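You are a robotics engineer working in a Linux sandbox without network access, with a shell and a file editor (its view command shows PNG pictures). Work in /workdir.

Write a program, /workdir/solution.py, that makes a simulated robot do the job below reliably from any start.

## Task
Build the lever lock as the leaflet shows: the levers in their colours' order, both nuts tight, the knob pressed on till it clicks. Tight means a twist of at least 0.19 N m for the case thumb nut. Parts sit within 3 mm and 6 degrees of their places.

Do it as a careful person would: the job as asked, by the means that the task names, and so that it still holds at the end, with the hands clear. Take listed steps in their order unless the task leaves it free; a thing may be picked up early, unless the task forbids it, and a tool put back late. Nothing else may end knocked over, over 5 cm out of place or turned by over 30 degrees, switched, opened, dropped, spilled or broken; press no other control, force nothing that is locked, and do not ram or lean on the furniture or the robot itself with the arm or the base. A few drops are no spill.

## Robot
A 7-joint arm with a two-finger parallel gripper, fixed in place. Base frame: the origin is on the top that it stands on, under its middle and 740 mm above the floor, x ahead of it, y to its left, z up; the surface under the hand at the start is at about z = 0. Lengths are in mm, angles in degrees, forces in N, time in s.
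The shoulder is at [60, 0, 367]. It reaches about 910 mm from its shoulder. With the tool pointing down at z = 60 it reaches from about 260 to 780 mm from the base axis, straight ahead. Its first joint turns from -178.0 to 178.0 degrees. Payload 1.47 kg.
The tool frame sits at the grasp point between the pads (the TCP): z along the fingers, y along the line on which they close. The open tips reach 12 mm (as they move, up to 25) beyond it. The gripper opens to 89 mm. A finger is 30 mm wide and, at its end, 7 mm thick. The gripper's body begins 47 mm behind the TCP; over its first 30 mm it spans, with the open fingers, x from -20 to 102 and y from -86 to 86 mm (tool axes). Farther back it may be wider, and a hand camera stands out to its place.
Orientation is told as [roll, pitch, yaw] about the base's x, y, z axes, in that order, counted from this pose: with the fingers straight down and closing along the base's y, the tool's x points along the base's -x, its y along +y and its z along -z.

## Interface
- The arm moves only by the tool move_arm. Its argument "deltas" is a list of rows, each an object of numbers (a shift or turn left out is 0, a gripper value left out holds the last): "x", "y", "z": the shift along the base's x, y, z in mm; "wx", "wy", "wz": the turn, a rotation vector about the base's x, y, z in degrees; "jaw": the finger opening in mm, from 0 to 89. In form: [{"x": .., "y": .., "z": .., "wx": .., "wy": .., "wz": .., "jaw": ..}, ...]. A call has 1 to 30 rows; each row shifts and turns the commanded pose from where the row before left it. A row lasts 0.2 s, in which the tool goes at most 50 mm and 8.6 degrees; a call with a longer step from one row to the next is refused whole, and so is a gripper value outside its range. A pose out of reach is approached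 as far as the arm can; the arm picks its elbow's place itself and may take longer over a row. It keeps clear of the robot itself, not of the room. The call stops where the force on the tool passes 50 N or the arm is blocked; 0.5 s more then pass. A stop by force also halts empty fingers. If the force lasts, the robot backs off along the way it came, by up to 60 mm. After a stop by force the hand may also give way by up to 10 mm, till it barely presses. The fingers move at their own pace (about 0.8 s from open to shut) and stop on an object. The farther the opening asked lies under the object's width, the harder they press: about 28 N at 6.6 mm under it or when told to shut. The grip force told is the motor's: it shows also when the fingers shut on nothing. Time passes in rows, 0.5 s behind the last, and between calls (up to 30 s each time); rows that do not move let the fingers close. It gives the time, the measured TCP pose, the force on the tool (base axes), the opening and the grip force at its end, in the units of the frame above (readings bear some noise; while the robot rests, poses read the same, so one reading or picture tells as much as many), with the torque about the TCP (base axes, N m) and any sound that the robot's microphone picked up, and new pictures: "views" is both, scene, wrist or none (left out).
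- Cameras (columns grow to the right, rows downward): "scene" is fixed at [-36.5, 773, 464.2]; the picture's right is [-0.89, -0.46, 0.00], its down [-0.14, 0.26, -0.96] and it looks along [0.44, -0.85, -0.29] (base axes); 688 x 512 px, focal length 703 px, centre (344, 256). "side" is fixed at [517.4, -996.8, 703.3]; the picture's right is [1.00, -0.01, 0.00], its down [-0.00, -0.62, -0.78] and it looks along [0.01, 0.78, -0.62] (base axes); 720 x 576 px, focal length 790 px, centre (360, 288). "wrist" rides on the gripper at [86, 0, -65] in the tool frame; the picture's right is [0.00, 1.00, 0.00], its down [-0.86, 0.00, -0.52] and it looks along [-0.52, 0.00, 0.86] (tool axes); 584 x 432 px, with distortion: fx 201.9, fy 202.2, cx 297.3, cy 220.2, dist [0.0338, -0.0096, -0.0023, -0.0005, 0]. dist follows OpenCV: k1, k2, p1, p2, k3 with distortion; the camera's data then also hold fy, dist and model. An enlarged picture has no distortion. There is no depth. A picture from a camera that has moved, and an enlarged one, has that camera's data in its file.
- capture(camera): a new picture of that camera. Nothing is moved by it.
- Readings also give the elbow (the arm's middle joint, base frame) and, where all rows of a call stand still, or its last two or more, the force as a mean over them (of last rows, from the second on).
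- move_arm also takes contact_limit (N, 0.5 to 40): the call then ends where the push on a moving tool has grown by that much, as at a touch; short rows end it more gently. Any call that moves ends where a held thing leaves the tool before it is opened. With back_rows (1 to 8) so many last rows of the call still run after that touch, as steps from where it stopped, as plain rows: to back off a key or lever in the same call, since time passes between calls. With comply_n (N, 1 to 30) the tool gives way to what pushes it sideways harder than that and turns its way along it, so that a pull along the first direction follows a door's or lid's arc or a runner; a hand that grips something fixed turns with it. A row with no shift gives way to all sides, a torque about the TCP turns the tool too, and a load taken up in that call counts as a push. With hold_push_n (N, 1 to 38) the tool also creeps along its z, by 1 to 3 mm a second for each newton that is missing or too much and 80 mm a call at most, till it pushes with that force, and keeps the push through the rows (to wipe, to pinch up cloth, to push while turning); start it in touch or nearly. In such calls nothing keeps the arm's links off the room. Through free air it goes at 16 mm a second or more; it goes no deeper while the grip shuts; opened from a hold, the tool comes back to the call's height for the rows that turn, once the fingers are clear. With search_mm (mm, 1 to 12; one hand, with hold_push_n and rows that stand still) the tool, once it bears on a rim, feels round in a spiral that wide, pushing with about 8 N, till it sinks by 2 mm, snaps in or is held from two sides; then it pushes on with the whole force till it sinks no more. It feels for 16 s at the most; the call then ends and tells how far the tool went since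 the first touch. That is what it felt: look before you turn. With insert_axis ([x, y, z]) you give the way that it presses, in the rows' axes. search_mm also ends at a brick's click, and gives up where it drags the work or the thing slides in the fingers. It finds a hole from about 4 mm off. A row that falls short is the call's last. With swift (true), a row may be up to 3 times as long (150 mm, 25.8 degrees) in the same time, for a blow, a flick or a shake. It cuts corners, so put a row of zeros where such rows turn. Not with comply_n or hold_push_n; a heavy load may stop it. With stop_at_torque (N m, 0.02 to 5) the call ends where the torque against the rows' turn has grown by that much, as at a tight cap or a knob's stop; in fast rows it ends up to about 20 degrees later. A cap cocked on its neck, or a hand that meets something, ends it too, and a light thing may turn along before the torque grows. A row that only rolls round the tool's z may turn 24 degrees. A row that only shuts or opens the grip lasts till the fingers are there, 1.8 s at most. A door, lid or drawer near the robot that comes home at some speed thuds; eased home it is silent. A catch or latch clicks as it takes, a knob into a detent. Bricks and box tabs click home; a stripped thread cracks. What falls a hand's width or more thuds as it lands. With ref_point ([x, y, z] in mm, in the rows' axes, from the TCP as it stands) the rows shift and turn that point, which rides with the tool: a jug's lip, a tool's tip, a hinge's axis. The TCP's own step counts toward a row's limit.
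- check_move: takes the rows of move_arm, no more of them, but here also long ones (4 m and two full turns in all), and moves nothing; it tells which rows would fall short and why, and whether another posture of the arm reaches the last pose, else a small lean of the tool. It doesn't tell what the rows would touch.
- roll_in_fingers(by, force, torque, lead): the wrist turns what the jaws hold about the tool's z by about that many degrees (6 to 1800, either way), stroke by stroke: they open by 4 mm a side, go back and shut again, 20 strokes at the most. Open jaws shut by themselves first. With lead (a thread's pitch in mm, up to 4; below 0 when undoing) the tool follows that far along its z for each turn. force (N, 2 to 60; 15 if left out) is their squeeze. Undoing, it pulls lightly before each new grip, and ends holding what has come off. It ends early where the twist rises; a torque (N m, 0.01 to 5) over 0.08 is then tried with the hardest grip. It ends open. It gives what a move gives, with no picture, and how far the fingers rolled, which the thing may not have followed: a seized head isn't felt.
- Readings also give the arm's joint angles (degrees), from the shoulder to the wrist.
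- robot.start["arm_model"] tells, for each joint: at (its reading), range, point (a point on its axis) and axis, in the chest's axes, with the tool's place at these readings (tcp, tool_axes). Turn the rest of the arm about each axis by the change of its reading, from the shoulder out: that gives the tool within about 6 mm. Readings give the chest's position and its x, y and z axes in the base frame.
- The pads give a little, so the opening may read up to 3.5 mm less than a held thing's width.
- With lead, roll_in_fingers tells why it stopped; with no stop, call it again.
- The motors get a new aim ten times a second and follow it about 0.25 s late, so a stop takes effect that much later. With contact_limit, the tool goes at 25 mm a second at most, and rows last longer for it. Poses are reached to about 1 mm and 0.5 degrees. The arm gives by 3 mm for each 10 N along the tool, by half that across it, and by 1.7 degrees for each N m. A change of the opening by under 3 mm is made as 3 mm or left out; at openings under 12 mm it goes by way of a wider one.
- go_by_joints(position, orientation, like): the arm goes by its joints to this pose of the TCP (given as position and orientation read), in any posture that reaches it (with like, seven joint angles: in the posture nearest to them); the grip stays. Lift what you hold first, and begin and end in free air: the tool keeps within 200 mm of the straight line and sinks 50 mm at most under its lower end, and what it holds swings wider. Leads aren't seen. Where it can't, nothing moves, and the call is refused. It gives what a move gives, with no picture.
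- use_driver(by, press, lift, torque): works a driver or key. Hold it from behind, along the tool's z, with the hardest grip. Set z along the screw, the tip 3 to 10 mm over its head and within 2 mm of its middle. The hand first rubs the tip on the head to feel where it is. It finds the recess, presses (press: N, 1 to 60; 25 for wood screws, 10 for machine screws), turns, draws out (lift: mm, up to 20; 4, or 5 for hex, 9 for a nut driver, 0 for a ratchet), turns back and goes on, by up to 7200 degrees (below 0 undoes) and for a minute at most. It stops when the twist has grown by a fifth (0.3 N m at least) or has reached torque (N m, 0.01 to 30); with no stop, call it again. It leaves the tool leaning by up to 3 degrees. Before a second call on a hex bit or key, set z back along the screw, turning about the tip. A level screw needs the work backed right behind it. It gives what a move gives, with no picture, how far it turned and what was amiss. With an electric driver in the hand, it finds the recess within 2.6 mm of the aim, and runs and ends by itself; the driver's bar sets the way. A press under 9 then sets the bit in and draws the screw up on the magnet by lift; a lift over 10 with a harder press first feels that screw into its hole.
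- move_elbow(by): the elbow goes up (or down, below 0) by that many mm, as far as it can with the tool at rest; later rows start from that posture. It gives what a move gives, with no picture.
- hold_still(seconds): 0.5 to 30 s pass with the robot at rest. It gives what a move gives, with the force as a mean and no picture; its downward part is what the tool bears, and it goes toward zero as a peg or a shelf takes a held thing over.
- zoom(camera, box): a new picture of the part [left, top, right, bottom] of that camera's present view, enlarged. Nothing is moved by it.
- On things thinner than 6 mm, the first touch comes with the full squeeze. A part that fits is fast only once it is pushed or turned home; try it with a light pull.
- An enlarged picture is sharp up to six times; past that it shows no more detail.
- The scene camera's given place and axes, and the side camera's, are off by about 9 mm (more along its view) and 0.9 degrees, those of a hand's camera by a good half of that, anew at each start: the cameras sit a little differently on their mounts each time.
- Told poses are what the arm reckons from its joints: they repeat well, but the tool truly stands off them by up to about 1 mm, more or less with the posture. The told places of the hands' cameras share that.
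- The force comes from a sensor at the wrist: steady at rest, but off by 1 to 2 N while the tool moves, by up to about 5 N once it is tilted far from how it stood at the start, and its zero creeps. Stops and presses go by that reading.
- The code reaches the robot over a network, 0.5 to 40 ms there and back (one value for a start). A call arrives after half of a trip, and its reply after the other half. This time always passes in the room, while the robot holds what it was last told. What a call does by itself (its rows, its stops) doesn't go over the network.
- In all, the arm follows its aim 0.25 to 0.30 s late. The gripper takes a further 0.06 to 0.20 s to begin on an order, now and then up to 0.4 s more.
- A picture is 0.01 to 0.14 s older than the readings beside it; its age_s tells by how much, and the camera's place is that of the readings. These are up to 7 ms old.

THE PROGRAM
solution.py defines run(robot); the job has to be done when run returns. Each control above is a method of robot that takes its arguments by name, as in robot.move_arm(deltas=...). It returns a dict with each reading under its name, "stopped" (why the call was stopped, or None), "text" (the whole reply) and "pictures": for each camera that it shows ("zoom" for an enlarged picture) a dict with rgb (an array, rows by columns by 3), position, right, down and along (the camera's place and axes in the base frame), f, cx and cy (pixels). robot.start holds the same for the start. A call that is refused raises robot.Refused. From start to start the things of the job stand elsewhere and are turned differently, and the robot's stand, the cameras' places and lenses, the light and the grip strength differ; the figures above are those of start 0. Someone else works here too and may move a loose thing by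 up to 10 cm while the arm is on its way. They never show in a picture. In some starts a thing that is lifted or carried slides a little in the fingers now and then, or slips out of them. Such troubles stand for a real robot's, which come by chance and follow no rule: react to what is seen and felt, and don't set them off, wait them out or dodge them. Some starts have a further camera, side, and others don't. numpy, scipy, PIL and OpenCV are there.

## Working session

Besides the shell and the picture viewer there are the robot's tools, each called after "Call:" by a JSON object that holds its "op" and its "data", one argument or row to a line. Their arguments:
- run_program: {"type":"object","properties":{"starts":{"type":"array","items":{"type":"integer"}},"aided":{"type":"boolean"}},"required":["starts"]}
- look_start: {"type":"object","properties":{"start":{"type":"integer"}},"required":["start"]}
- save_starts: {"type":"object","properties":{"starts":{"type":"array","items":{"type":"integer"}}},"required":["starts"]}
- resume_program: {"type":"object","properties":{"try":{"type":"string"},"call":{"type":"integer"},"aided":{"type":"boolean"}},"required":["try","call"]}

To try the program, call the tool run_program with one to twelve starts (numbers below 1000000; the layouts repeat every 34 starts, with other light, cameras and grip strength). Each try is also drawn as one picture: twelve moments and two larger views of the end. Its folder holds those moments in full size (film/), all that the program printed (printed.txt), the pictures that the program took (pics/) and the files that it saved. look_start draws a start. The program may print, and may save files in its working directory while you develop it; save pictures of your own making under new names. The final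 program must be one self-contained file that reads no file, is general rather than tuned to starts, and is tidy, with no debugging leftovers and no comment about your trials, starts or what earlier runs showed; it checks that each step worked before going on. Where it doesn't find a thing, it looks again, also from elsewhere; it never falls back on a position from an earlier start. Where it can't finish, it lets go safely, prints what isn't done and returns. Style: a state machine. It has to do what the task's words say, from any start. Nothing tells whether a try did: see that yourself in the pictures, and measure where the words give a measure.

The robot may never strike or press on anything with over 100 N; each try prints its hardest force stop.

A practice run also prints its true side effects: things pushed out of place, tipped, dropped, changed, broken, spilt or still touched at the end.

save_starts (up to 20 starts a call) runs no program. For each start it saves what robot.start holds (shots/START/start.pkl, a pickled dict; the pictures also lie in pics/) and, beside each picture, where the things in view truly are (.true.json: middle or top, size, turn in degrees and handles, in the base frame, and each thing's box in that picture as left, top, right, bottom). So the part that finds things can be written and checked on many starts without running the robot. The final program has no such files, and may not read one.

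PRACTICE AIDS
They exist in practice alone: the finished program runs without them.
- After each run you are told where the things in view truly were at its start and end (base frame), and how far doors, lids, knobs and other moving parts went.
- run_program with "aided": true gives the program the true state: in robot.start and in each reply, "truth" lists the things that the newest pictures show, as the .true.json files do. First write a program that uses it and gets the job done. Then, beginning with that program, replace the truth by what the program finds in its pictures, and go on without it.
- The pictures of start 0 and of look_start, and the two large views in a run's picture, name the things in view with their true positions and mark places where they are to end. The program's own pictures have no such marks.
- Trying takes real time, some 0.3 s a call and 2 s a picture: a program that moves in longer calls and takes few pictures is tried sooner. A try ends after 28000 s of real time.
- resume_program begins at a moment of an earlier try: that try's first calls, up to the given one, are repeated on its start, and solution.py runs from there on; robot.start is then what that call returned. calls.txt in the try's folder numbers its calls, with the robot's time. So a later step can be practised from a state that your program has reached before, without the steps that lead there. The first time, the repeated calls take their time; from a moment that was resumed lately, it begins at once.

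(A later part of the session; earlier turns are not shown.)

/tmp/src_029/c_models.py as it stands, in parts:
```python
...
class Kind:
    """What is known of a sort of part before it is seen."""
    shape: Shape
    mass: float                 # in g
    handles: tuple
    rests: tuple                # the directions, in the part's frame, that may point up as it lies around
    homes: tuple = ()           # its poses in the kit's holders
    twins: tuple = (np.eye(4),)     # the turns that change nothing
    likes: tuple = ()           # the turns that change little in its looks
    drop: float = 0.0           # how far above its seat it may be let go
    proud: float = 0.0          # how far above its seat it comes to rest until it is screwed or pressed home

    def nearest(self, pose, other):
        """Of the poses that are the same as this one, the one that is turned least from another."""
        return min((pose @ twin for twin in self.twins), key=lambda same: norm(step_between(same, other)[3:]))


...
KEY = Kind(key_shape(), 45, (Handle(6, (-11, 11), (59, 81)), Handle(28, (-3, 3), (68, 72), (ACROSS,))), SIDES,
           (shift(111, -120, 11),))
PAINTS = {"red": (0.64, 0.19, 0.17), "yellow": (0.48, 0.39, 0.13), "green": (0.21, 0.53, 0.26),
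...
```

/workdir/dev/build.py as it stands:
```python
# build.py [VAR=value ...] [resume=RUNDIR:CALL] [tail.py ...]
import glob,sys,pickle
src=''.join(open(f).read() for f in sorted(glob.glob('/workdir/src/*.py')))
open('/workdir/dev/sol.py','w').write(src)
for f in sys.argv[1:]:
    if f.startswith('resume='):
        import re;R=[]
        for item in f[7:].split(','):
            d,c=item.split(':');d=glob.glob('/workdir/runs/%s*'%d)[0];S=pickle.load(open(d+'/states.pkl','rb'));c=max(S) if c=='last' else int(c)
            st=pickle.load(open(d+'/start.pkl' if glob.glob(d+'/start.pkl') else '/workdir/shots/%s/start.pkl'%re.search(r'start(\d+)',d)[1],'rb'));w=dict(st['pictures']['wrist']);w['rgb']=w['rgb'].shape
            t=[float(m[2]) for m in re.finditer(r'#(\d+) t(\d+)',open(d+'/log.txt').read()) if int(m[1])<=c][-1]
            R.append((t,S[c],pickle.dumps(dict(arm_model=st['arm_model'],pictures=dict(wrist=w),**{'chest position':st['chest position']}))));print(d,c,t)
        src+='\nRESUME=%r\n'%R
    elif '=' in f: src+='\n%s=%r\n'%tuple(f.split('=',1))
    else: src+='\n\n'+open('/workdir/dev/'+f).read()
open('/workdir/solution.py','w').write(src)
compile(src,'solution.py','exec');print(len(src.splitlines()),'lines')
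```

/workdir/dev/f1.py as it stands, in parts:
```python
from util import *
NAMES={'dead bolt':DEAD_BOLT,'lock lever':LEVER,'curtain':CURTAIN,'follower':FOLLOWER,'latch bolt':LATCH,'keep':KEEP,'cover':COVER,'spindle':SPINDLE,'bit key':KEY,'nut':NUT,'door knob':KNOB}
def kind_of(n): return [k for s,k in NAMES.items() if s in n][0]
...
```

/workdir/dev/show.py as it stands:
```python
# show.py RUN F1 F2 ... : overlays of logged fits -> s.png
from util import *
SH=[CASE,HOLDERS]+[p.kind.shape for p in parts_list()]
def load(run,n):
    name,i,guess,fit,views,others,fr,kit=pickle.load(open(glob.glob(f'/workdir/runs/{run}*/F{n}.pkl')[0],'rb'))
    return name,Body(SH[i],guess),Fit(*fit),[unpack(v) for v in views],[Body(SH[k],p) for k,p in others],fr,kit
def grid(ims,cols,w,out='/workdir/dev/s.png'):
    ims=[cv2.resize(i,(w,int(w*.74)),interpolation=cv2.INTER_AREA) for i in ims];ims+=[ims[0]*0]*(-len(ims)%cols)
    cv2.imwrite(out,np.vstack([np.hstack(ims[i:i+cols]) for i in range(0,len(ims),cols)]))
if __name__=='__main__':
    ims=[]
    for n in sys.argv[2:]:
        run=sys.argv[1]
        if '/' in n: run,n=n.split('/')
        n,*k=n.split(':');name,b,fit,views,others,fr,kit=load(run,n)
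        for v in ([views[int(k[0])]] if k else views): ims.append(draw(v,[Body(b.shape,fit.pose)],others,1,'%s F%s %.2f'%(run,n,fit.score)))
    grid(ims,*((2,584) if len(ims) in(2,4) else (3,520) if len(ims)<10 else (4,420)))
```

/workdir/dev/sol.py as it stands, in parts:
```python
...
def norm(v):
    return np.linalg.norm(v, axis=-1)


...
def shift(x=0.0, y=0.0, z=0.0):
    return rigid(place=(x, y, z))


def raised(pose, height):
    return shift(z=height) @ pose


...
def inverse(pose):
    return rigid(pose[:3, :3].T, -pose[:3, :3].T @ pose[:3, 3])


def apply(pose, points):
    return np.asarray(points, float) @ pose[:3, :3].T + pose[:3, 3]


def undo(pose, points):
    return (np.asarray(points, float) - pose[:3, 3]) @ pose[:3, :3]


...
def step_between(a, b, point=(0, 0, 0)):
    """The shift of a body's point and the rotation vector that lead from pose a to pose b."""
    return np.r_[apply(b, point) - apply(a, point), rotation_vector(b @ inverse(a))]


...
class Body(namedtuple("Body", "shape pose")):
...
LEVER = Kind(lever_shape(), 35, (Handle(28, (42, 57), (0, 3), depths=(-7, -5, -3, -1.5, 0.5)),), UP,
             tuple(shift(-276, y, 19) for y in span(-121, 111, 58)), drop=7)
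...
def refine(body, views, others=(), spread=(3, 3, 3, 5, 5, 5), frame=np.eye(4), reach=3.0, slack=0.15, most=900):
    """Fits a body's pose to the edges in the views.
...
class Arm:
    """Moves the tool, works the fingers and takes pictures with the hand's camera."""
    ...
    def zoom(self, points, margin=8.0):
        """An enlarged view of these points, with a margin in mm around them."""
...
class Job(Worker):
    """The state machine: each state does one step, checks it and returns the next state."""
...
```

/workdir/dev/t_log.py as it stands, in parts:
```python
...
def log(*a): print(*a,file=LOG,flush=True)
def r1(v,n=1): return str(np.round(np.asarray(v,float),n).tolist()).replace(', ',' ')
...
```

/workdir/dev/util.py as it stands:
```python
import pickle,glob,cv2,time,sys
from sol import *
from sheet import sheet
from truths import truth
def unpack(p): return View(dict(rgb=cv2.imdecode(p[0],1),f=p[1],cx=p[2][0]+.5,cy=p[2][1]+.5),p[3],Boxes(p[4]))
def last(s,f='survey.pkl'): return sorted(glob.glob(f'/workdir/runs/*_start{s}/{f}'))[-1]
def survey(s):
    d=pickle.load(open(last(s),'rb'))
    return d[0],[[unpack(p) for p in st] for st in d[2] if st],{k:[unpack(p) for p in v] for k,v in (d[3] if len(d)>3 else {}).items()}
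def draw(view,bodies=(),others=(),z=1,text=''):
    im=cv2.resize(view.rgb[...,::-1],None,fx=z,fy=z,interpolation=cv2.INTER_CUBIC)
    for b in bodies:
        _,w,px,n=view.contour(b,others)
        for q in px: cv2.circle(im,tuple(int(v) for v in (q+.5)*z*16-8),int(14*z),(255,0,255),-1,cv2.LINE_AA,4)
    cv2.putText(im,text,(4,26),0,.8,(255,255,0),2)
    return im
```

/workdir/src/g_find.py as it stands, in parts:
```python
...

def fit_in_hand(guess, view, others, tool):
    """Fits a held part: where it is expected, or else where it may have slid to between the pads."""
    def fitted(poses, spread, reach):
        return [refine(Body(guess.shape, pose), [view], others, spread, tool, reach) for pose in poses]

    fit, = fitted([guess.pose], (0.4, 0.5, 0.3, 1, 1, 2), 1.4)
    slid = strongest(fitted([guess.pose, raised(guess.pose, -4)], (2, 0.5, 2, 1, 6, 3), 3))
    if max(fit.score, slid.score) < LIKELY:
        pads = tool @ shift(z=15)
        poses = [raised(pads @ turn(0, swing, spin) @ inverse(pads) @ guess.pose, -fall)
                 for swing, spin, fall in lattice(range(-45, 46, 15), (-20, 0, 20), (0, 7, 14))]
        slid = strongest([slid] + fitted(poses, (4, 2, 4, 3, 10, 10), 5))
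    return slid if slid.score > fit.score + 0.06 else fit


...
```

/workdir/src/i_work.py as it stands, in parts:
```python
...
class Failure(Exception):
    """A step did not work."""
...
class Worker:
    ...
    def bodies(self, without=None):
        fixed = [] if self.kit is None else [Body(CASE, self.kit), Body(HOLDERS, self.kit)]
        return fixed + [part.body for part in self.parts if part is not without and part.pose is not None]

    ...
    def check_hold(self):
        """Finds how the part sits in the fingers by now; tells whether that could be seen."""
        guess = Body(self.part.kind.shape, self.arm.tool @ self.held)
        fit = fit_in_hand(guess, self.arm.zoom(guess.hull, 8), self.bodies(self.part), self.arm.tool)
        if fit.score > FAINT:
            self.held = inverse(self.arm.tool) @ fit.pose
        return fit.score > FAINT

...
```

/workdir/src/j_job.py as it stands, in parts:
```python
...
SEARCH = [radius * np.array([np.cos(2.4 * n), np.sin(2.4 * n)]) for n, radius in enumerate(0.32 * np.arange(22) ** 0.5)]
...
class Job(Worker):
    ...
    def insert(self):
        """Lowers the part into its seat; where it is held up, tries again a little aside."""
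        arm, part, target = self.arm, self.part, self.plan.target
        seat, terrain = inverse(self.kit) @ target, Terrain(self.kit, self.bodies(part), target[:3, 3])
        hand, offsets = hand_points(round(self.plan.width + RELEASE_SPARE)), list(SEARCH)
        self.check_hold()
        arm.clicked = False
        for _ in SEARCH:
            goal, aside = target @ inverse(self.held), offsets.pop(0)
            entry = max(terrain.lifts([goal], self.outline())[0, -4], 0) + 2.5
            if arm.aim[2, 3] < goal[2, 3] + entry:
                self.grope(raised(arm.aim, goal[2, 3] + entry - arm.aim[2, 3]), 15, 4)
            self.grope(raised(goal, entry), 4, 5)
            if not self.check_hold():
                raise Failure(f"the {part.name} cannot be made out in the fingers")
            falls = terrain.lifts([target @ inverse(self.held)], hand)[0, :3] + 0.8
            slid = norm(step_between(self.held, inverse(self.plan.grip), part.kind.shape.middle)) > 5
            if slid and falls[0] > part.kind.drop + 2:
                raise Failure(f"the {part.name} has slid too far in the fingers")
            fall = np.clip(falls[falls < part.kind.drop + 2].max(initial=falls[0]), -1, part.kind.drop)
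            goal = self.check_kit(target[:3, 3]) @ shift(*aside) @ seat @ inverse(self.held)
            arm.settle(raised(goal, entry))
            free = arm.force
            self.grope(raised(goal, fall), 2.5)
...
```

View /workdir/dev/s.png

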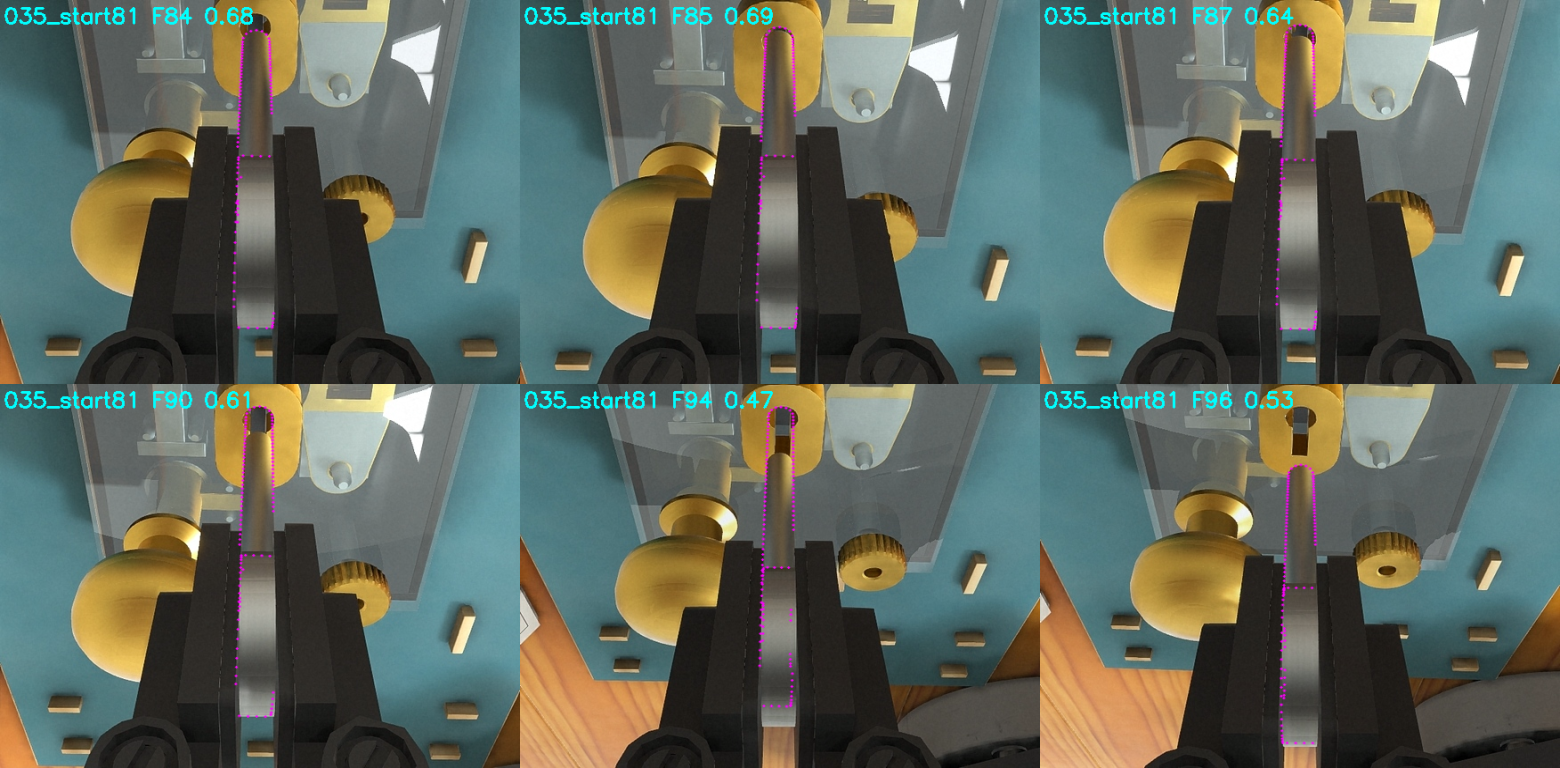

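```bash
cd /workdir/dev; cat > f8.py <<'E'
# in-hand statistics
from show import *
import re,collections
R=collections.defaultdict(list)
for d in sorted(glob.glob('/workdir/runs/029*')+glob.glob('/workdir/runs/033*')+glob.glob('/workdir/runs/035*')):
    L=open(d+'/log.txt').read().splitlines();st=None;k=0
    for l in L:
        m=re.match(r'== (\w+)',l)
        if m: st=m[1];k=0
        m=re.match(r'  F(\d+) fit_in_hand (.*) score',l)
        if m and st in('insert','lift'):
            name,b,fit,views,others,fr,kit=load(d.split('/')[-1],m[1])
            h=inverse(fr)@fit.pose
            ax=max(h[:3,:3].T,key=lambda a:abs(a[1]));ax=ax*np.sign(ax[1])
            still=refine(b,views,others,(.02,.02,.02,.02,.02,.02),fr,1.4).score
            dd=step_between(b.pose,fit.pose,b.shape.middle);dd=np.r_[dd[:3]@fr[:3,:3],dd[3:]@fr[:3,:3]]
            mv=norm(apply(b.pose,b.shape.hull)-apply(fit.pose,b.shape.hull)).max()
            nm=re.sub('.* lever','lever',re.sub('.* nut','nut',m[2]))
            R[nm].append((0 if st=='lift' else 1+min(k,2),np.degrees(-ax[0]),np.degrees(ax[2]),apply(h,b.shape.middle)[1],fit.score,still,mv,*dd));k+=1
pickle.dump(dict(R),open('/tmp/inhand.pkl','wb'))
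E
time python3 f8.py; python3 - <<'E'
import pickle,numpy as np
R=pickle.load(open('/tmp/inhand.pkl','rb'))
for k,v in R.items():
    v=np.array(v)
    for s in range(4):
        a=v[v[:,0]==s]
        if len(a): print('%-10s %d n%3d yaw %5.2f±%.2f roll %5.2f±%.2f y %5.2f±%.2f score %.2f gain %s move %s'%(k,s,len(a),*[f(a[:,i]) for i in(1,2,3) for f in(np.median,np.std)],np.median(a[:,4]),np.percentile(a[:,4]-a[:,5],[50,90,100]).round(2),np.percentile(a[:,6],[50,90,100]).round(1)))
E
```

```text
dead bolt  0 n 26 yaw -0.01±0.25 roll  0.09±0.20 y -0.08±0.36 score 0.64 gain [0.25 0.41 0.43] move [0.7 1.1 2. ]
dead bolt  1 n 24 yaw  0.00±0.22 roll  0.03±0.21 y  0.32±0.54 score 0.65 gain [0.36 0.45 0.58] move [0.9 1.3 8.1]
dead bolt  2 n 24 yaw -0.01±0.22 roll -0.02±0.22 y  0.22±0.52 score 0.68 gain [0.04 0.09 0.28] move [0.3 0.4 3.2]
dead bolt  3 n  5 yaw  0.25±0.32 roll -0.27±0.21 y -0.66±0.60 score 0.69 gain [0.12 0.21 0.24] move [0.4 0.6 0.7]
lever      0 n119 yaw  0.19±0.69 roll  0.01±0.26 y  0.08±0.36 score 0.64 gain [0.15 0.35 0.51] move [ 0.8  1.3 25.7]
lever      1 n117 yaw  0.20±0.71 roll  0.02±0.27 y  0.11±0.38 score 0.69 gain [0.06 0.16 0.5 ] move [0.3 0.4 6.9]
lever      2 n117 yaw  0.21±0.70 roll  0.03±0.27 y  0.06±0.38 score 0.70 gain [0.05 0.14 0.25] move [0.2 0.3 0.5]
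follower   0 n 28 yaw  0.33±8.48 roll  0.10±9.24 y  0.16±3.16 score 0.68 gain [0.22 0.41 0.45] move [ 0.6  1.  29.4]
follower   1 n 22 yaw  0.04±8.46 roll -0.01±3.89 y -0.06±1.89 score 0.70 gain [0.13 0.53 0.59] move [0.4 1.1 3.5]
follower   2 n 22 yaw  0.05±8.40 roll  0.11±3.88 y -0.02±1.90 score 0.69 gain [0.04 0.13 0.39] move [0.3 0.6 0.7]
follower   3 n  6 yaw -0.71±12.32 roll -0.04±6.78 y  0.61±3.38 score 0.66 gain [0.03 0.14 0.14] move [0.2 0.4 0.5]
curtain    0 n 25 yaw  0.34±5.77 roll  0.12±10.15 y  0.18±0.38 score 0.70 gain [0.26 0.43 0.53] move [0.6 1.  2.1]
curtain    1 n 22 yaw  0.15±5.55 roll  0.11±2.78 y  0.14±0.38 score 0.67 gain [0.11 0.38 0.55] move [0.4 0.9 1.3]
curtain    2 n 22 yaw  0.10±5.65 roll  0.08±2.74 y  0.10±0.36 score 0.68 gain [0.06 0.17 0.22] move [0.2 0.4 0.5]
curtain    3 n 11 yaw -0.68±7.50 roll -0.21±3.83 y  0.32±0.37 score 0.68 gain [0.03 0.07 0.11] move [0.2 0.3 0.3]
latch bolt 0 n 22 yaw -0.03±0.17 roll  0.00±0.39 y  0.31±0.39 score 0.68 gain [0.22 0.43 0.52] move [0.9 1.2 4. ]
latch bolt 1 n 22 yaw -0.10±0.11 roll  0.19±0.40 y  0.29±0.53 score 0.68 gain [0.34 0.51 0.62] move [1.  1.4 2.1]
latch bolt 2 n 22 yaw -0.17±0.12 roll  0.20±0.43 y  0.34±0.56 score 0.68 gain [0.05 0.07 0.14] move [0.3 0.4 0.6]
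latch bolt 3 n 11 yaw -0.14±0.13 roll  0.05±0.62 y -0.28±0.39 score 0.72 gain [0.04 0.12 0.17] move [0.3 0.4 0.5]
keep       0 n 25 yaw  0.01±0.10 roll -0.12±0.32 y  0.33±0.37 score 0.64 gain [0.25 0.43 0.56] move [0.6 0.9 1.1]
keep       1 n 22 yaw  0.03±0.10 roll -0.24±0.35 y  0.13±0.30 score 0.59 gain [0.32 0.46 0.55] move [0.8 1.2 1.4]
keep       2 n 22 yaw  0.02±0.09 roll -0.23±0.37 y  0.07±0.29 score 0.60 gain [0.04 0.08 0.16] move [0.2 0.3 0.4]
cover      0 n 23 yaw  0.06±0.16 roll  0.01±0.19 y  4.39±0.48 score 0.50 gain [0.18 0.28 0.33] move [1.  1.4 2.3]
cover      1 n 23 yaw  0.05±0.15 roll  0.03±0.17 y  4.35±0.50 score 0.46 gain [0.03 0.05 0.06] move [0.3 0.5 0.7]
cover      2 n 23 yaw  0.04±0.16 roll  0.02±0.20 y  4.37±0.51 score 0.46 gain [0.03 0.04 0.06] move [0.2 0.4 1. ]
cover      3 n  9 yaw  0.14±0.12 roll  0.13±0.14 y  4.37±0.30 score 0.46 gain [0.03 0.05 0.07] move [0.2 0.4 0.5]
nut        0 n 50 yaw  3.64±24.16 roll  0.02±3.13 y  0.19±0.39 score 0.72 gain [0.28 0.46 0.58] move [0.5 0.9 1.4]
nut        1 n 44 yaw  0.01±24.88 roll  0.03±0.32 y -0.29±0.43 score 0.71 gain [0.48 0.55 0.59] move [0.9 1.3 1.5]
nut        2 n 44 yaw  0.01±24.88 roll  0.03±0.32 y -0.27±0.45 score 0.73 gain [0.06 0.14 0.38] move [0.2 0.3 0.5]
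nut        3 n 16 yaw -7.39±27.96 roll  0.12±0.40 y -0.43±0.52 score 0.72 gain [0.05 0.2  0.36] move [0.2 0.5 0.6]
spindle    0 n 22 yaw 16.30±8.77 roll  0.18±0.31 y  0.24±0.45 score 0.60 gain [0.25 0.41 0.54] move [ 0.7  5.  11.4]
spindle    1 n 22 yaw 15.85±9.02 roll  0.04±0.30 y  0.18±0.46 score 0.56 gain [0.05 0.12 0.17] move [0.3 0.5 0.8]
spindle    2 n 22 yaw 15.88±8.86 roll  0.12±0.31 y  0.30±0.47 score 0.56 gain [0.05 0.1  0.13] move [0.3 0.5 0.7]
spindle    3 n  3 yaw 14.09±8.65 roll  0.24±0.13 y -0.15±0.36 score 0.59 gain [0.06 0.08 0.08] move [0.3 0.4 0.4]
knob       0 n 24 yaw -7.23±26.72 roll  0.41±11.01 y  0.28±0.41 score 0.64 gain [0.2  0.42 0.5 ] move [0.7 1.  1.2]
knob       1 n 22 yaw -14.22±27.25 roll  0.54±9.02 y  0.27±0.36 score 0.66 gain [0.18 0.38 0.58] move [0.5 1.2 3.1]
knob       2 n 22 yaw -14.14±27.26 roll  0.57±9.01 y  0.30±0.36 score 0.67 gain [0.05 0.16 0.21] move [0.2 0.4 0.5]
key        0 n 24 yaw -0.15±0.73 roll  0.08±0.29 y  0.23±0.48 score 0.66 gain [0.31 0.54 0.6 ] move [0.9 1.8 2.9]
key        1 n 24 yaw -0.01±1.04 roll -0.00±0.34 y  0.20±0.46 score 0.66 gain [0.08 0.26 0.4 ] move [0.3 0.8 0.9]
key        2 n 24 yaw  0.09±1.20 roll -0.03±0.39 y  0.09±0.50 score 0.66 gain [0.07 0.15 0.19] move [0.3 0.8 2.7]
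key        3 n 25 yaw  0.78±1.24 roll -0.17±0.28 y  0.25±0.36 score 0.63 gain [0.1  0.21 0.29] move [ 0.8  4.1 16.6]
real	0m16.277s
user	0m16.246s
sys	0m0.493s
```

```bash
cd /workdir; dev/L 035_start68 | grep -A12 "F42 "; grep -c "on their way" runs/0[23]*/log.txt | grep -v ":0"; for r in 029 033 035; do grep -h "FAILURE" runs/$r*/log.txt; done | sort | uniq -c
```

```text
  F42 latch bolt 0.55 seen 629 [0.1 -0.2 -0.3 -0.0 0.1 0.0] at [23.0 138.5 20.2] tilt 0.0
  plan seat cost 1.9 w10/21 tip [5.0 0.0 0.7] pick r616 roll 34 lean 0,0  end r570 roll 26 lean 0,0 tilt 0
!! FAILURE the fingers met something on their way to the latch bolt
== survey latch bolt call 339 real 607 mem 349
  F43 latch bolt 0.14 seen 612 [11.7 -14.0 0.1 -0.6 0.1 -179.9] at [34.3 124.7 20.2] tilt 0.0
  F44 latch bolt 0.61 seen 534 [0.0 0.3 -0.1 0.0 0.0 0.1] at [84.0 115.6 20.1] tilt 0.1
  plan seat cost 2.4 w10/21 tip [2.0 0.0 3.4] pick r655 roll 29 lean 4,8  end r571 roll 26 lean 4,8 tilt 0
  F45 hand latch bolt 0.69 seen 139 [-0.7 0.4 0.1 -0.3 -0.2 -0.1] at [83.0 115.0 32.5] tilt 0.5
  F46 hand latch bolt 0.64 seen 139 [-0.1 0.1 -0.1 -0.0 0.1 0.1] at [32.3 33.4 82.3] tilt 0.3
  F47 hand latch bolt 0.68 seen 139 [0.1 0.1 0.1 0.2 -0.1 -0.1] at [33.0 33.7 72.8] tilt 0.2
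  kit [-0.37 -0.17 0.26] 
  F48 seat latch bolt 0.65 seen 192 [0.0 0.1 -0.4 0.2 0.5 -0.7] at [33.0 34.1 41.6] tilt 0.5
  F49 keep 0.57 seen 480 [-0.2 -0.0 -0.3 -0.0 -0.0 0.1] at [244.9 -199.0 16.1] tilt 0.1
runs/029_start64/log.txt:1
runs/035_start68/log.txt:1
      1 !! FAILURE the blue lever has slid too far in the fingers
      2 !! FAILURE the dead bolt slipped
      1 !! FAILURE the fingers did not close on the latch bolt
      1 !! FAILURE the fingers met something on their way to the follower
      1 !! FAILURE the fingers met something on their way to the latch bolt
      1 !! FAILURE the first nut slipped
      3 !! FAILURE the follower slipped
      1 !! FAILURE the keep slipped
      1 !! FAILURE the red lever slipped
      2 !! FAILURE the second nut slipped
      1 !! FAILURE the yellow lever has slid too far in the fingers
      1 !! FAILURE the yellow lever slipped
```

```bash
cd /workdir; dev/E <<'E'
sub('src/c_models.py','''    proud: float = 0.0 ''','''    play: float = 2.0           # how far it may sit turned about the tool's axis between the pads
    proud: float = 0.0 ''','''           (shift(111, -120, 11),))''','''           (shift(111, -120, 11),), play=0.05)''')
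sub('src/g_find.py','def fit_in_hand(guess, view, others, tool):','def fit_in_hand(guess, view, others, tool, play):',
'(0.4, 0.5, 0.3, 1, 1, 2), 1.4)','(0.4, 0.5, 0.3, 1, 1, play), 1.4)','(2, 0.5, 2, 1, 6, 3), 3))','(2, 0.5, 2, 1, 6, 1.5 * play), 3))')
sub('src/i_work.py','''        guess = Body(self.part.kind.shape, self.arm.tool @ self.held)
        fit = fit_in_hand(guess, self.arm.zoom(guess.hull, 8), self.bodies(self.part), self.arm.tool)
''','''        kind, tool = self.part.kind, self.arm.tool
        guess = Body(kind.shape, tool @ self.held)
        fit = fit_in_hand(guess, self.arm.zoom(guess.hull, 8), self.bodies(self.part), tool, kind.play)
''','''            self.held = inverse(self.arm.tool) @ fit.pose
''','''            self.held = inverse(tool) @ fit.pose
''')
sub('src/j_job.py','''        arm.clicked = False
        for _ in SEARCH:
''','''        hold, arm.clicked = self.held, False    # each look starts from this hold, so that its errors do not add up
        for _ in SEARCH:
''','''[0, -4], 0) + 2.5
''','''[0, -4], 0) + 9
''','''            if not self.check_hold():
                raise Failure(f"the {part.name} cannot be made out in the fingers")
''','''            self.held = hold
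            if not self.check_hold():
                raise Failure(f"the {part.name} cannot be made out in the fingers")
            if norm(apply(self.held - hold, part.kind.shape.hull)).max() > 2:
                hold = self.held
''')
E
for f in runs/02[459]*/log.txt runs/03[35]*/log.txt; do grep -B3 "slipped" $f | grep -E "left the tool|slipped|w0\.0" | sed 's/move_a //; s/F\[.*\] M\[[^]]*\]//; s/j\[[^]]*\]//; s/the held.*//; s/!! FAILURE//' | tr '\n' ' ' | sed "s/slipped/slipped\n/g" | sed "s|^|${f:5:11} |"; echo; done | grep slipped | cut -c1-170
```

```text
024_start14     #315 t437 n17 d[-114.4 257.3 47.3] -> [164.6 -33.3 101.6]  w0.0  stopped in row 5:   the follower slipped
024_start14      #652 t1074 n18 d[156.6 265.2 64.0] -> [112.1 -196.7 124.8]  w0.0  stopped in row 6:   the latch bolt slipped
024_start14      #687 t1140 n18 d[144.2 244.3 64.5] -> [107.0 -212.4 115.9]  w0.0  stopped in row 5:   the latch bolt slipped
024_start27     #402 t584 n14 d[-166.4 106.4 53.0] -> [196.3 -65.1 111.3]  w0.0  stopped in row 4:   the latch bolt slipped
024_start6/     #449 t571 n6 d[-0.2 0.1 -21.6] contact=4 -> [32.1 -25.7 90.6]  w0.0  stopped in row 6:   the red lever slipped
025_start14     #398 t554 n17 d[137.9 -167.5 51.3] -> [-45.5 54.3 100.5]  w0.0  stopped in row 10:   the latch bolt slipped
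025_start22  the yellow lever slipped
025_start22   the yellow lever slipped
025_start22      #630 t881 n9 d[-2.6 9.5 45.7] -> [222.0 -251.9 84.2]  w0.0  stopped in row 5:   the keep slipped
025_start22      #672 t952 n7 d[-4.1 8.9 45.4] -> [218.6 -269.8 85.8]  w0.0  stopped in row 5:   the keep slipped
025_start28     #677 t976 n8 d[0.0 0.0 32.1] contact=25 -> [45.7 -119.8 102.5]  w0.0  stopped in row 7:   the spindle slipped
029_start64     #169 t218 n14 d[209.1 -153.5 56.1] -> [-94.0 -47.9 113.5]  w0.0  stopped in row 7:   the yellow lever slipped
029_start64      #353 t482 n21 d[-3.3 379.2 61.9] -> [173.0 -139.7 126.6]  w0.0  stopped in row 7:   the follower slipped
029_start64      #388 t524 n21 d[33.6 111.7 39.4] -> [184.7 -75.9 86.6]  w0.0  stopped in row 19:   the follower slipped
029_start64      #507 t680 n15 d[-30.7 -49.2 31.4] -> [172.0 -74.9 100.2]  w0.0  stopped in row 4:   the follower slipped
029_start64      #705 t972 n30 d[183.7 95.9 72.8] -> [10.0 -171.4 95.7]  w0.0  stopped in row 8:   the first nut slipped
033_start36     #130 t156 n16 d[255.7 -77.2 44.4] -> [-202.2 51.4 89.2]  w0.0  stopped in row 3:   the red lever slipped
033_start38     #352 t452 n25 d[47.2 225.7 51.9] -> [196.6 -147.8 154.3]  w0.0  stopped in row 7:   the keep slipped
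033_start45     #529 t733 n29 d[113.4 161.4 72.2] -> [-22.6 -210.2 84.9]  w0.0  stopped in row 4:   the second nut slipped
033_start52     #623 t867 n29 d[26.6 235.9 71.8] -> [80.1 -199.2 100.3]  w0.0  stopped in row 4:   the second nut slipped
033_start58     #181 t246 n17 d[187.4 46.6 57.3] -> [-132.8 -65.8 111.4]  w0.0  stopped in row 4:   the dead bolt slipped
035_start76     #103 t115 n20 d[154.2 -95.8 56.6] -> [-93.4 -52.9 110.8]  w0.0  stopped in row 6:   the dead bolt slipped
```

```bash
cd /workdir; python3 -c "
import json,glob
print(json.load(open(glob.glob('shots/0/pics/*scene*.true.json')[0])))" | cut -c1-700
cat > dev/t_drop.py <<'E'
# ---- development tail (after t_log.py): drops parts once on purpose, skips those that cannot be finished
import zlib
FAILURES=90;DROPPED=set();ARMED=[0];RNG=[];DROP=globals().get('DROP','');TRUE={}
_carry,_order,_next=Job.carry,Arm.order,Job.next_part
def carry(s):
    if not RNG: RNG.append(np.random.default_rng(zlib.crc32(s.kit.tobytes())))
    if s.part.name not in DROPPED and (not DROP or any(w in s.part.name for w in DROP.split(','))): DROPPED.add(s.part.name);ARMED[0]=1
    return _carry(s)
def order(s,rows,**k):
    if ARMED[0] and len(rows)>4:
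        ARMED[0]=0;n=RNG[0].integers(3,min(9,len(rows)-1)) if RNG[0].random()<.85 else RNG[0].integers(3,len(rows)-1)
        rows=[dict(r) for r in rows[:n+1]];rows[n-2]['jaw']=float(s.opening+9);log('  DROP',JOB[0].part.name,'row',n)
        _order(s,rows,**k);return _order(s,[{'jaw':0.}])
    return _order(s,rows,**k)
def next_part(s):
    o=_next(s)
    if o==s.finish and not all(p.done for p in s.parts) and s.failures<FAILURES:
        log('!! SKIPPED',s.part.name);print('SKIPPED',s.part.name);s.part.done=True
        if s.part.kind is LEVER:
            for p in s.parts:
                if p.kind is LEVER and not p.done: p.seat=raised(p.seat,-3)
        return s.next_part
    return o
Job.carry,Arm.order,Job.next_part=carry,order,next_part
_zoom=Arm.zoom
def zoom(s,*a):
    class R:
        def zoom(_,**k):
            o=r.zoom(**k);j=JOB[0]
            if j.part and j.held is None and j.part.name in DROPPED:
                w=j.part.name.replace('first ','').replace('second ','').replace(' lever',' lock').replace('key','bit key').replace('knob','door knob')
                for t in o.get('truth') or ():
                    if w in t['name']:
                        p=undo(j.kit,t.get('middle',t.get('top')));key=(t['name'],*np.round(p/3))
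                        if key not in TRUE: TRUE[key]=1;log('  true',t['name'],r1(p,0))
            return o
    r=s.robot;s.robot=R()
    try: return _zoom(s,*a)
    finally: s.robot=r
Arm.zoom=zoom
def after(s,f): 
    s.failures+=1;return s.recover if s.failures<=FAILURES else s.report
Job.after=after
E
sed -i 's/(F\[0-9\]|plan|kit)/(F[0-9]|plan|kit|DROP|true|sight)/' dev/L
python3 dev/build.py "STOP=red lever" t_log.py t_drop.py
```

```text
{'time_s': 0.0, 'things': [{'name': 'dead bolt', 'centre': [387.0, -129.0, 31.0], 'size': [124.0, 26.0, 26.0], 'yaw': 45.0, 'tilt': 0, 'foot_top_z': [18.0, 44.0], 'box': [332, 338, 414, 362]}, {'name': 'red lock lever', 'centre': [411.0, 39.0, 21.0], 'size': [70.0, 28.0, 3.0], 'yaw': -45.0, 'tilt': 0, 'foot_top_z': [19.0, 22.0], 'box': [288, 382, 316, 409]}, {'name': 'yellow lock lever', 'centre': [329.0, -43.0, 21.0], 'size': [70.0, 28.0, 3.0], 'yaw': -45.0, 'tilt': 0, 'foot_top_z': [19.0, 22.0], 'box': [368, 371, 399, 396]}, {'name': 'green lock lever', 'centre': [452.0, 80.0, 21.0], 'size': [70.0, 28.0, 3.0], 'yaw': -45.0, 'tilt': 0, 'foot_top_z': [19.0, 22.0], 'box': [246, 388, 273, 416]
2404 lines
```

```bash
cd /workdir; sed -i "s/t.get('middle',t.get('top')))/t['centre'])/; s/log('  true',t\['name'\],r1(p,0))/log('  true',t['name'],r1(p,0),'tilt',t['tilt'])/" dev/t_drop.py; python3 dev/build.py "STOP=red lever" t_log.py t_drop.py
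```

```text
2404 lines
```

Call:
{"op": "run_program", "data": {
  "starts": [84],
  "aided": true
}}

```text
start 84: the program ran to its end; ended at 637 s after 525 calls; force stops 0; side effects: none; picture: runs/036_start84/film.png
truly, at the start (base frame, mm): dead bolt middle [317.0, -58.0, 31.0], turned 45.0 degrees; red lock lever middle [340.0, 110.0, 21.0], turned -45.0 degrees; yellow lock lever middle [258.0, 28.0, 21.0], turned -45.0 degrees; green lock lever middle [381.0, 151.0, 21.0], turned -45.0 degrees; blue lock lever middle [217.0, -13.0, 21.0], turned -45.0 degrees; white lock lever middle [299.0, 69.0, 21.0], turned -45.0 degrees; key curtain middle [559.0, -280.0, 23.0], turned 116.0 degrees; latch follower middle [583.0, -315.0, 25.0], turned -45.0 degrees; latch bolt middle [401.0, 30.0, 20.0], turned 99.0 degrees; bolt keep middle [549.0, -394.0, 27.0], turned 71.0 degrees; clear lock cover middle [698.0, -224.0, 27.0], turned -45.0 degrees; knob spindle middle [428.0, -223.0, 41.0], turned -45.0 degrees; bit key middle [474.0, -269.0, 53.0], turned -45.0 degrees; case thumb nut middle [401.0, -307.0, 7.0], turned -29.0 degrees; case thumb nut middle [364.0, -144.0, 18.0], turned -109.0 degrees; door knob middle [648.0, -329.0, 33.0], turned 101.0 degrees
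truly, at the end (base frame, mm): dead bolt middle [483.0, -142.0, 46.0], turned -45.0 degrees; red lock lever middle [434.0, 45.0, 13.0], turned 69.0 degrees; yellow lock lever middle [258.0, 28.0, 21.0], turned -45.0 degrees; green lock lever middle [381.0, 151.0, 21.0], turned -45.0 degrees; blue lock lever middle [217.0, -13.0, 21.0], turned -45.0 degrees; white lock lever middle [299.0, 69.0, 21.0], turned -45.0 degrees; key curtain middle [559.0, -280.0, 23.0], turned 116.0 degrees; latch follower middle [583.0, -315.0, 25.0], turned -45.0 degrees; latch bolt middle [401.0, 30.0, 20.0], turned 99.0 degrees; bolt keep middle [549.0, -394.0, 27.0], turned 71.0 degrees; clear lock cover middle [698.0, -224.0, 27.0], turned -45.0 degrees; knob spindle middle [428.0, -223.0, 41.0], turned -45.0 degrees; bit key middle [473.0, -268.0, 53.0], turned -45.0 degrees; case thumb nut middle [401.0, -307.0, 7.0], turned -29.0 degrees; case thumb nut middle [364.0, -144.0, 18.0], turned -109.0 degrees; door knob middle [648.0, -329.0, 33.0], turned 101.0 degrees
SKIPPED red lever
kit [479.7 -105.0 -0.1] -44.7
Not done: yellow lever, green lever, blue lever, white lever, follower, curtain, latch bolt, keep, cover, first nut, second nut, spindle, knob, key
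```

```bash
cd /workdir; dev/L 036
```

```text
== survey None call 33 real 29 mem 247
  sight dead bolt 0.50@-149,-81 0.42@-149,-81 0.38@-67,149 0.34@-35,152 0.29@-145,154 0.27@-112,153
  sight red lever 0.57@-251,111 0.56@-251,-62 0.55@-251,-4 0.54@-251,53 0.53@-251,-120 0.46@-251,-4 0.45@-251,53 0.44@-251,-120
  sight follower 0.45@220,-76 0.35@220,-60 0.35@228,-68
  sight curtain 0.46@178,-69 0.31@-244,50 0.29@-1,135 0.28@-241,-117 0.27@-154,-130
  sight latch bolt 0.42@-152,40
  sight keep 0.44@252,-156 0.44@56,151 0.44@29,155 0.29@166,153 0.26@-5,154
  sight cover 0.56@237,68
  sight first nut 0.55@85,-199 0.45@-55,-109 0.36@-274,-118 0.28@-274,53 0.26@-240,-124
  sight spindle 0.45@45,-121 0.28@51,135 0.27@-135,29 0.26@-145,35
  sight knob 0.42@276,-40
  sight key 0.44@111,-120
  F0 None 0.57 seen 790 [0.5 0.5 0.0 -0.2 -0.1 0.2] at [-149.3 -81.1 31.4] tilt 0.2
  F1 None 0.63 seen 186 [0.3 0.3 -0.6 0.0 -0.0 2.1] at [178.6 -69.1 22.8] tilt 0.0
  F2 None 0.70 seen 288 [-0.2 0.5 -0.4 0.1 0.0 -0.3] at [220.2 -76.0 24.8] tilt 0.0
  F3 None 0.63 seen 194 [0.2 0.4 0.3 0.0 -0.0 119.7] at [-55.6 -108.7 18.3] tilt 0.0
  F4 None 0.53 seen 161 [-0.1 0.9 0.3 0.1 -0.0 17.1] at [45.4 -120.1 41.0] tilt 0.0
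  F5 None 0.50 seen 299 [-1.6 0.2 0.2 0.6 -0.2 1.3] at [109.6 -120.5 53.8] tilt 0.5
  F6 None 0.64 seen 444 [-0.4 0.1 -0.5 0.2 0.2 -0.0] at [252.1 -156.5 26.9] tilt 0.1
  F7 None 0.60 seen 219 [0.3 0.2 -0.8 -0.1 -0.0 0.0] at [276.7 -40.3 32.7] tilt 0.0
  F8 None 0.55 seen 616 [1.1 0.8 -0.3 -0.0 -0.0 -0.0] at [-151.3 41.2 20.1] tilt 0.0
  F9 dead bolt 0.57 seen 789 [-0.1 0.3 0.4 0.1 0.0 -0.0] at [-149.4 -80.8 31.8] tilt 0.1
  plan seat cost 3.3 w26/37 tip [6.0 0.0 0.7] pick r268 roll -55 lean -8,5  end r454 roll 25 lean 4,9 tilt 0
  F10 hand dead bolt 0.62 seen 218 [0.2 -0.1 0.1 0.2 -0.1 0.0] at [-150.2 -80.9 43.6] tilt 0.6
  DROP dead bolt row 3
!! FAILURE the dead bolt slipped
  true dead bolt [-148.0 -80.0 31.0] tilt 0
  sight dead bolt 0.76@-148,-80
  F11 dead bolt 0.60 seen 786 [0.2 0.0 -0.7 -0.1 0.0 -0.0] at [-148.7 -80.2 31.2] tilt 0.2
  plan seat cost 3.3 w26/37 tip [6.0 0.0 0.7] pick r269 roll -57 lean -8,5  end r454 roll 25 lean 4,9 tilt 0
  F12 hand dead bolt 0.61 seen 220 [-0.1 0.0 0.2 0.1 -0.0 -0.1] at [-148.5 -81.3 44.4] tilt 0.8
  F13 hand dead bolt 0.61 seen 219 [-0.5 -0.4 -0.1 0.1 0.1 0.1] at [26.8 -23.0 99.9] tilt 0.1
  F14 hand dead bolt 0.61 seen 219 [-0.2 0.2 0.1 -0.2 -0.0 -0.1] at [27.1 -23.8 82.5] tilt 0.2
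  kit [-0.19 0.03 0.24] 
  true dead bolt [28.0 -24.0 46.0] tilt 0
  F15 seat dead bolt 0.69 seen 265 [-0.1 0.0 -0.2 -0.1 0.6 0.3] at [27.5 -24.0 45.8] tilt 0.6
  F16 red lever 0.54 seen 531 [0.5 0.8 0.2 0.1 -0.2 0.2] at [-250.9 54.5 21.1] tilt 0.0
  plan seat cost 2.5 w28/36 tip [48.0 0.0 -2.3] pick r312 roll 61 lean 8,4  end r449 roll 25 lean 4,8 tilt 0
  F17 hand red lever 0.65 seen 184 [-0.0 -0.2 0.1 -0.2 0.1 -0.4] at [-250.7 54.4 36.4] tilt 0.2
  DROP red lever row 6
!! FAILURE the red lever slipped
  true red lock lever [-138.0 74.0 13.0] tilt 180
  sight red lever 0.62@-138,74 0.31@-252,-121 0.31@-251,-63 0.29@-251,-4 0.26@-251,111
  F18 red lever 0.65 seen 534 [0.6 0.4 -0.2 -72.8 164.0 -0.2] at [-138.2 74.6 12.9] tilt 0.0
  sight red lever 0.60@-138,74 0.31@-250,111 0.31@-250,-4
  F19 red lever 0.58 seen 546 [-0.0 0.1 -0.6 -0.0 -0.0 0.3] at [-138.1 74.3 12.7] tilt 0.0
  sight red lever 0.59@-138,74 0.47@-163,173 0.35@-250,-4 0.34@-250,111 0.29@-250,-63
  F20 red lever 0.62 seen 545 [0.1 -0.1 -0.6 72.4 -163.7 0.3] at [-138.3 74.3 13.1] tilt 0.1
  sight red lever 0.62@-138,74 0.32@-250,-4 0.30@-250,111
  F21 red lever 0.58 seen 532 [0.0 0.2 -0.7 -0.0 -0.0 0.4] at [-138.1 74.4 12.6] tilt 0.0
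  sight red lever 0.54@-138,74 0.34@-251,-4 0.33@-251,-63 0.33@-250,112 0.31@-70,170 0.30@-87,171 0.30@-170,144 0.28@-148,144 0.28@-55,144 0.28@-193,1
  F22 red lever 0.66 seen 488 [0.1 -0.1 -0.1 72.9 -163.1 0.2] at [-138.1 74.2 13.2] tilt 0.0
  sight red lever 0.55@-138,73 0.31@-250,-4 0.30@-250,111
  F23 red lever 0.61 seen 531 [0.4 0.4 -1.3 -0.2 -0.5 0.5] at [-137.9 74.4 12.2] tilt 179.4
  sight red lever 0.59@-138,74 0.33@-251,-4 0.32@-251,-63 0.32@-162,167 0.31@-250,111
  F24 red lever 0.63 seen 515 [0.1 -0.1 -0.4 72.7 -162.7 -0.4] at [-138.1 74.3 13.1] tilt 0.0
  sight red lever 0.59@-138,74 0.31@-250,-4 0.29@-250,111
  F25 red lever 0.63 seen 532 [0.1 0.2 -0.5 -0.0 -0.0 0.2] at [-138.0 74.3 12.7] tilt 0.0
  sight red lever 0.53@-138,74 0.35@-60,180 0.33@-251,-62 0.33@-44,142 0.33@-146,140 0.32@-101,142 0.32@-251,-4 0.31@-72,142 0.31@-62,144 0.30@-250,11
  F26 red lever 0.61 seen 547 [0.2 0.1 -0.7 -0.0 -0.0 -0.3] at [-138.1 74.5 13.0] tilt 0.0
  sight red lever 0.60@-138,74 0.34@-250,-62 0.30@-250,-4 0.28@-250,111
  F27 red lever 0.61 seen 537 [0.1 0.3 -0.6 -0.0 -0.1 0.0] at [-138.1 74.5 12.6] tilt 0.0
  sight red lever 0.61@-138,74 0.57@-250,-4 0.56@-250,-62 0.43@-250,111
  F28 red lever 0.66 seen 488 [0.1 -0.1 -0.8 -0.0 0.0 0.0] at [-138.0 74.2 13.0] tilt 0.0
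  sight red lever 0.61@-138,74 0.32@-250,-4 0.29@-250,111
!! SKIPPED red lever
== finish red lever call 524 real 643 mem 357
```

```bash
cd /workdir; python3 dev/show.py 036 18 23; dev/L 036 165 180 150 | grep -A8 DROP
```

```text
(no output)
```

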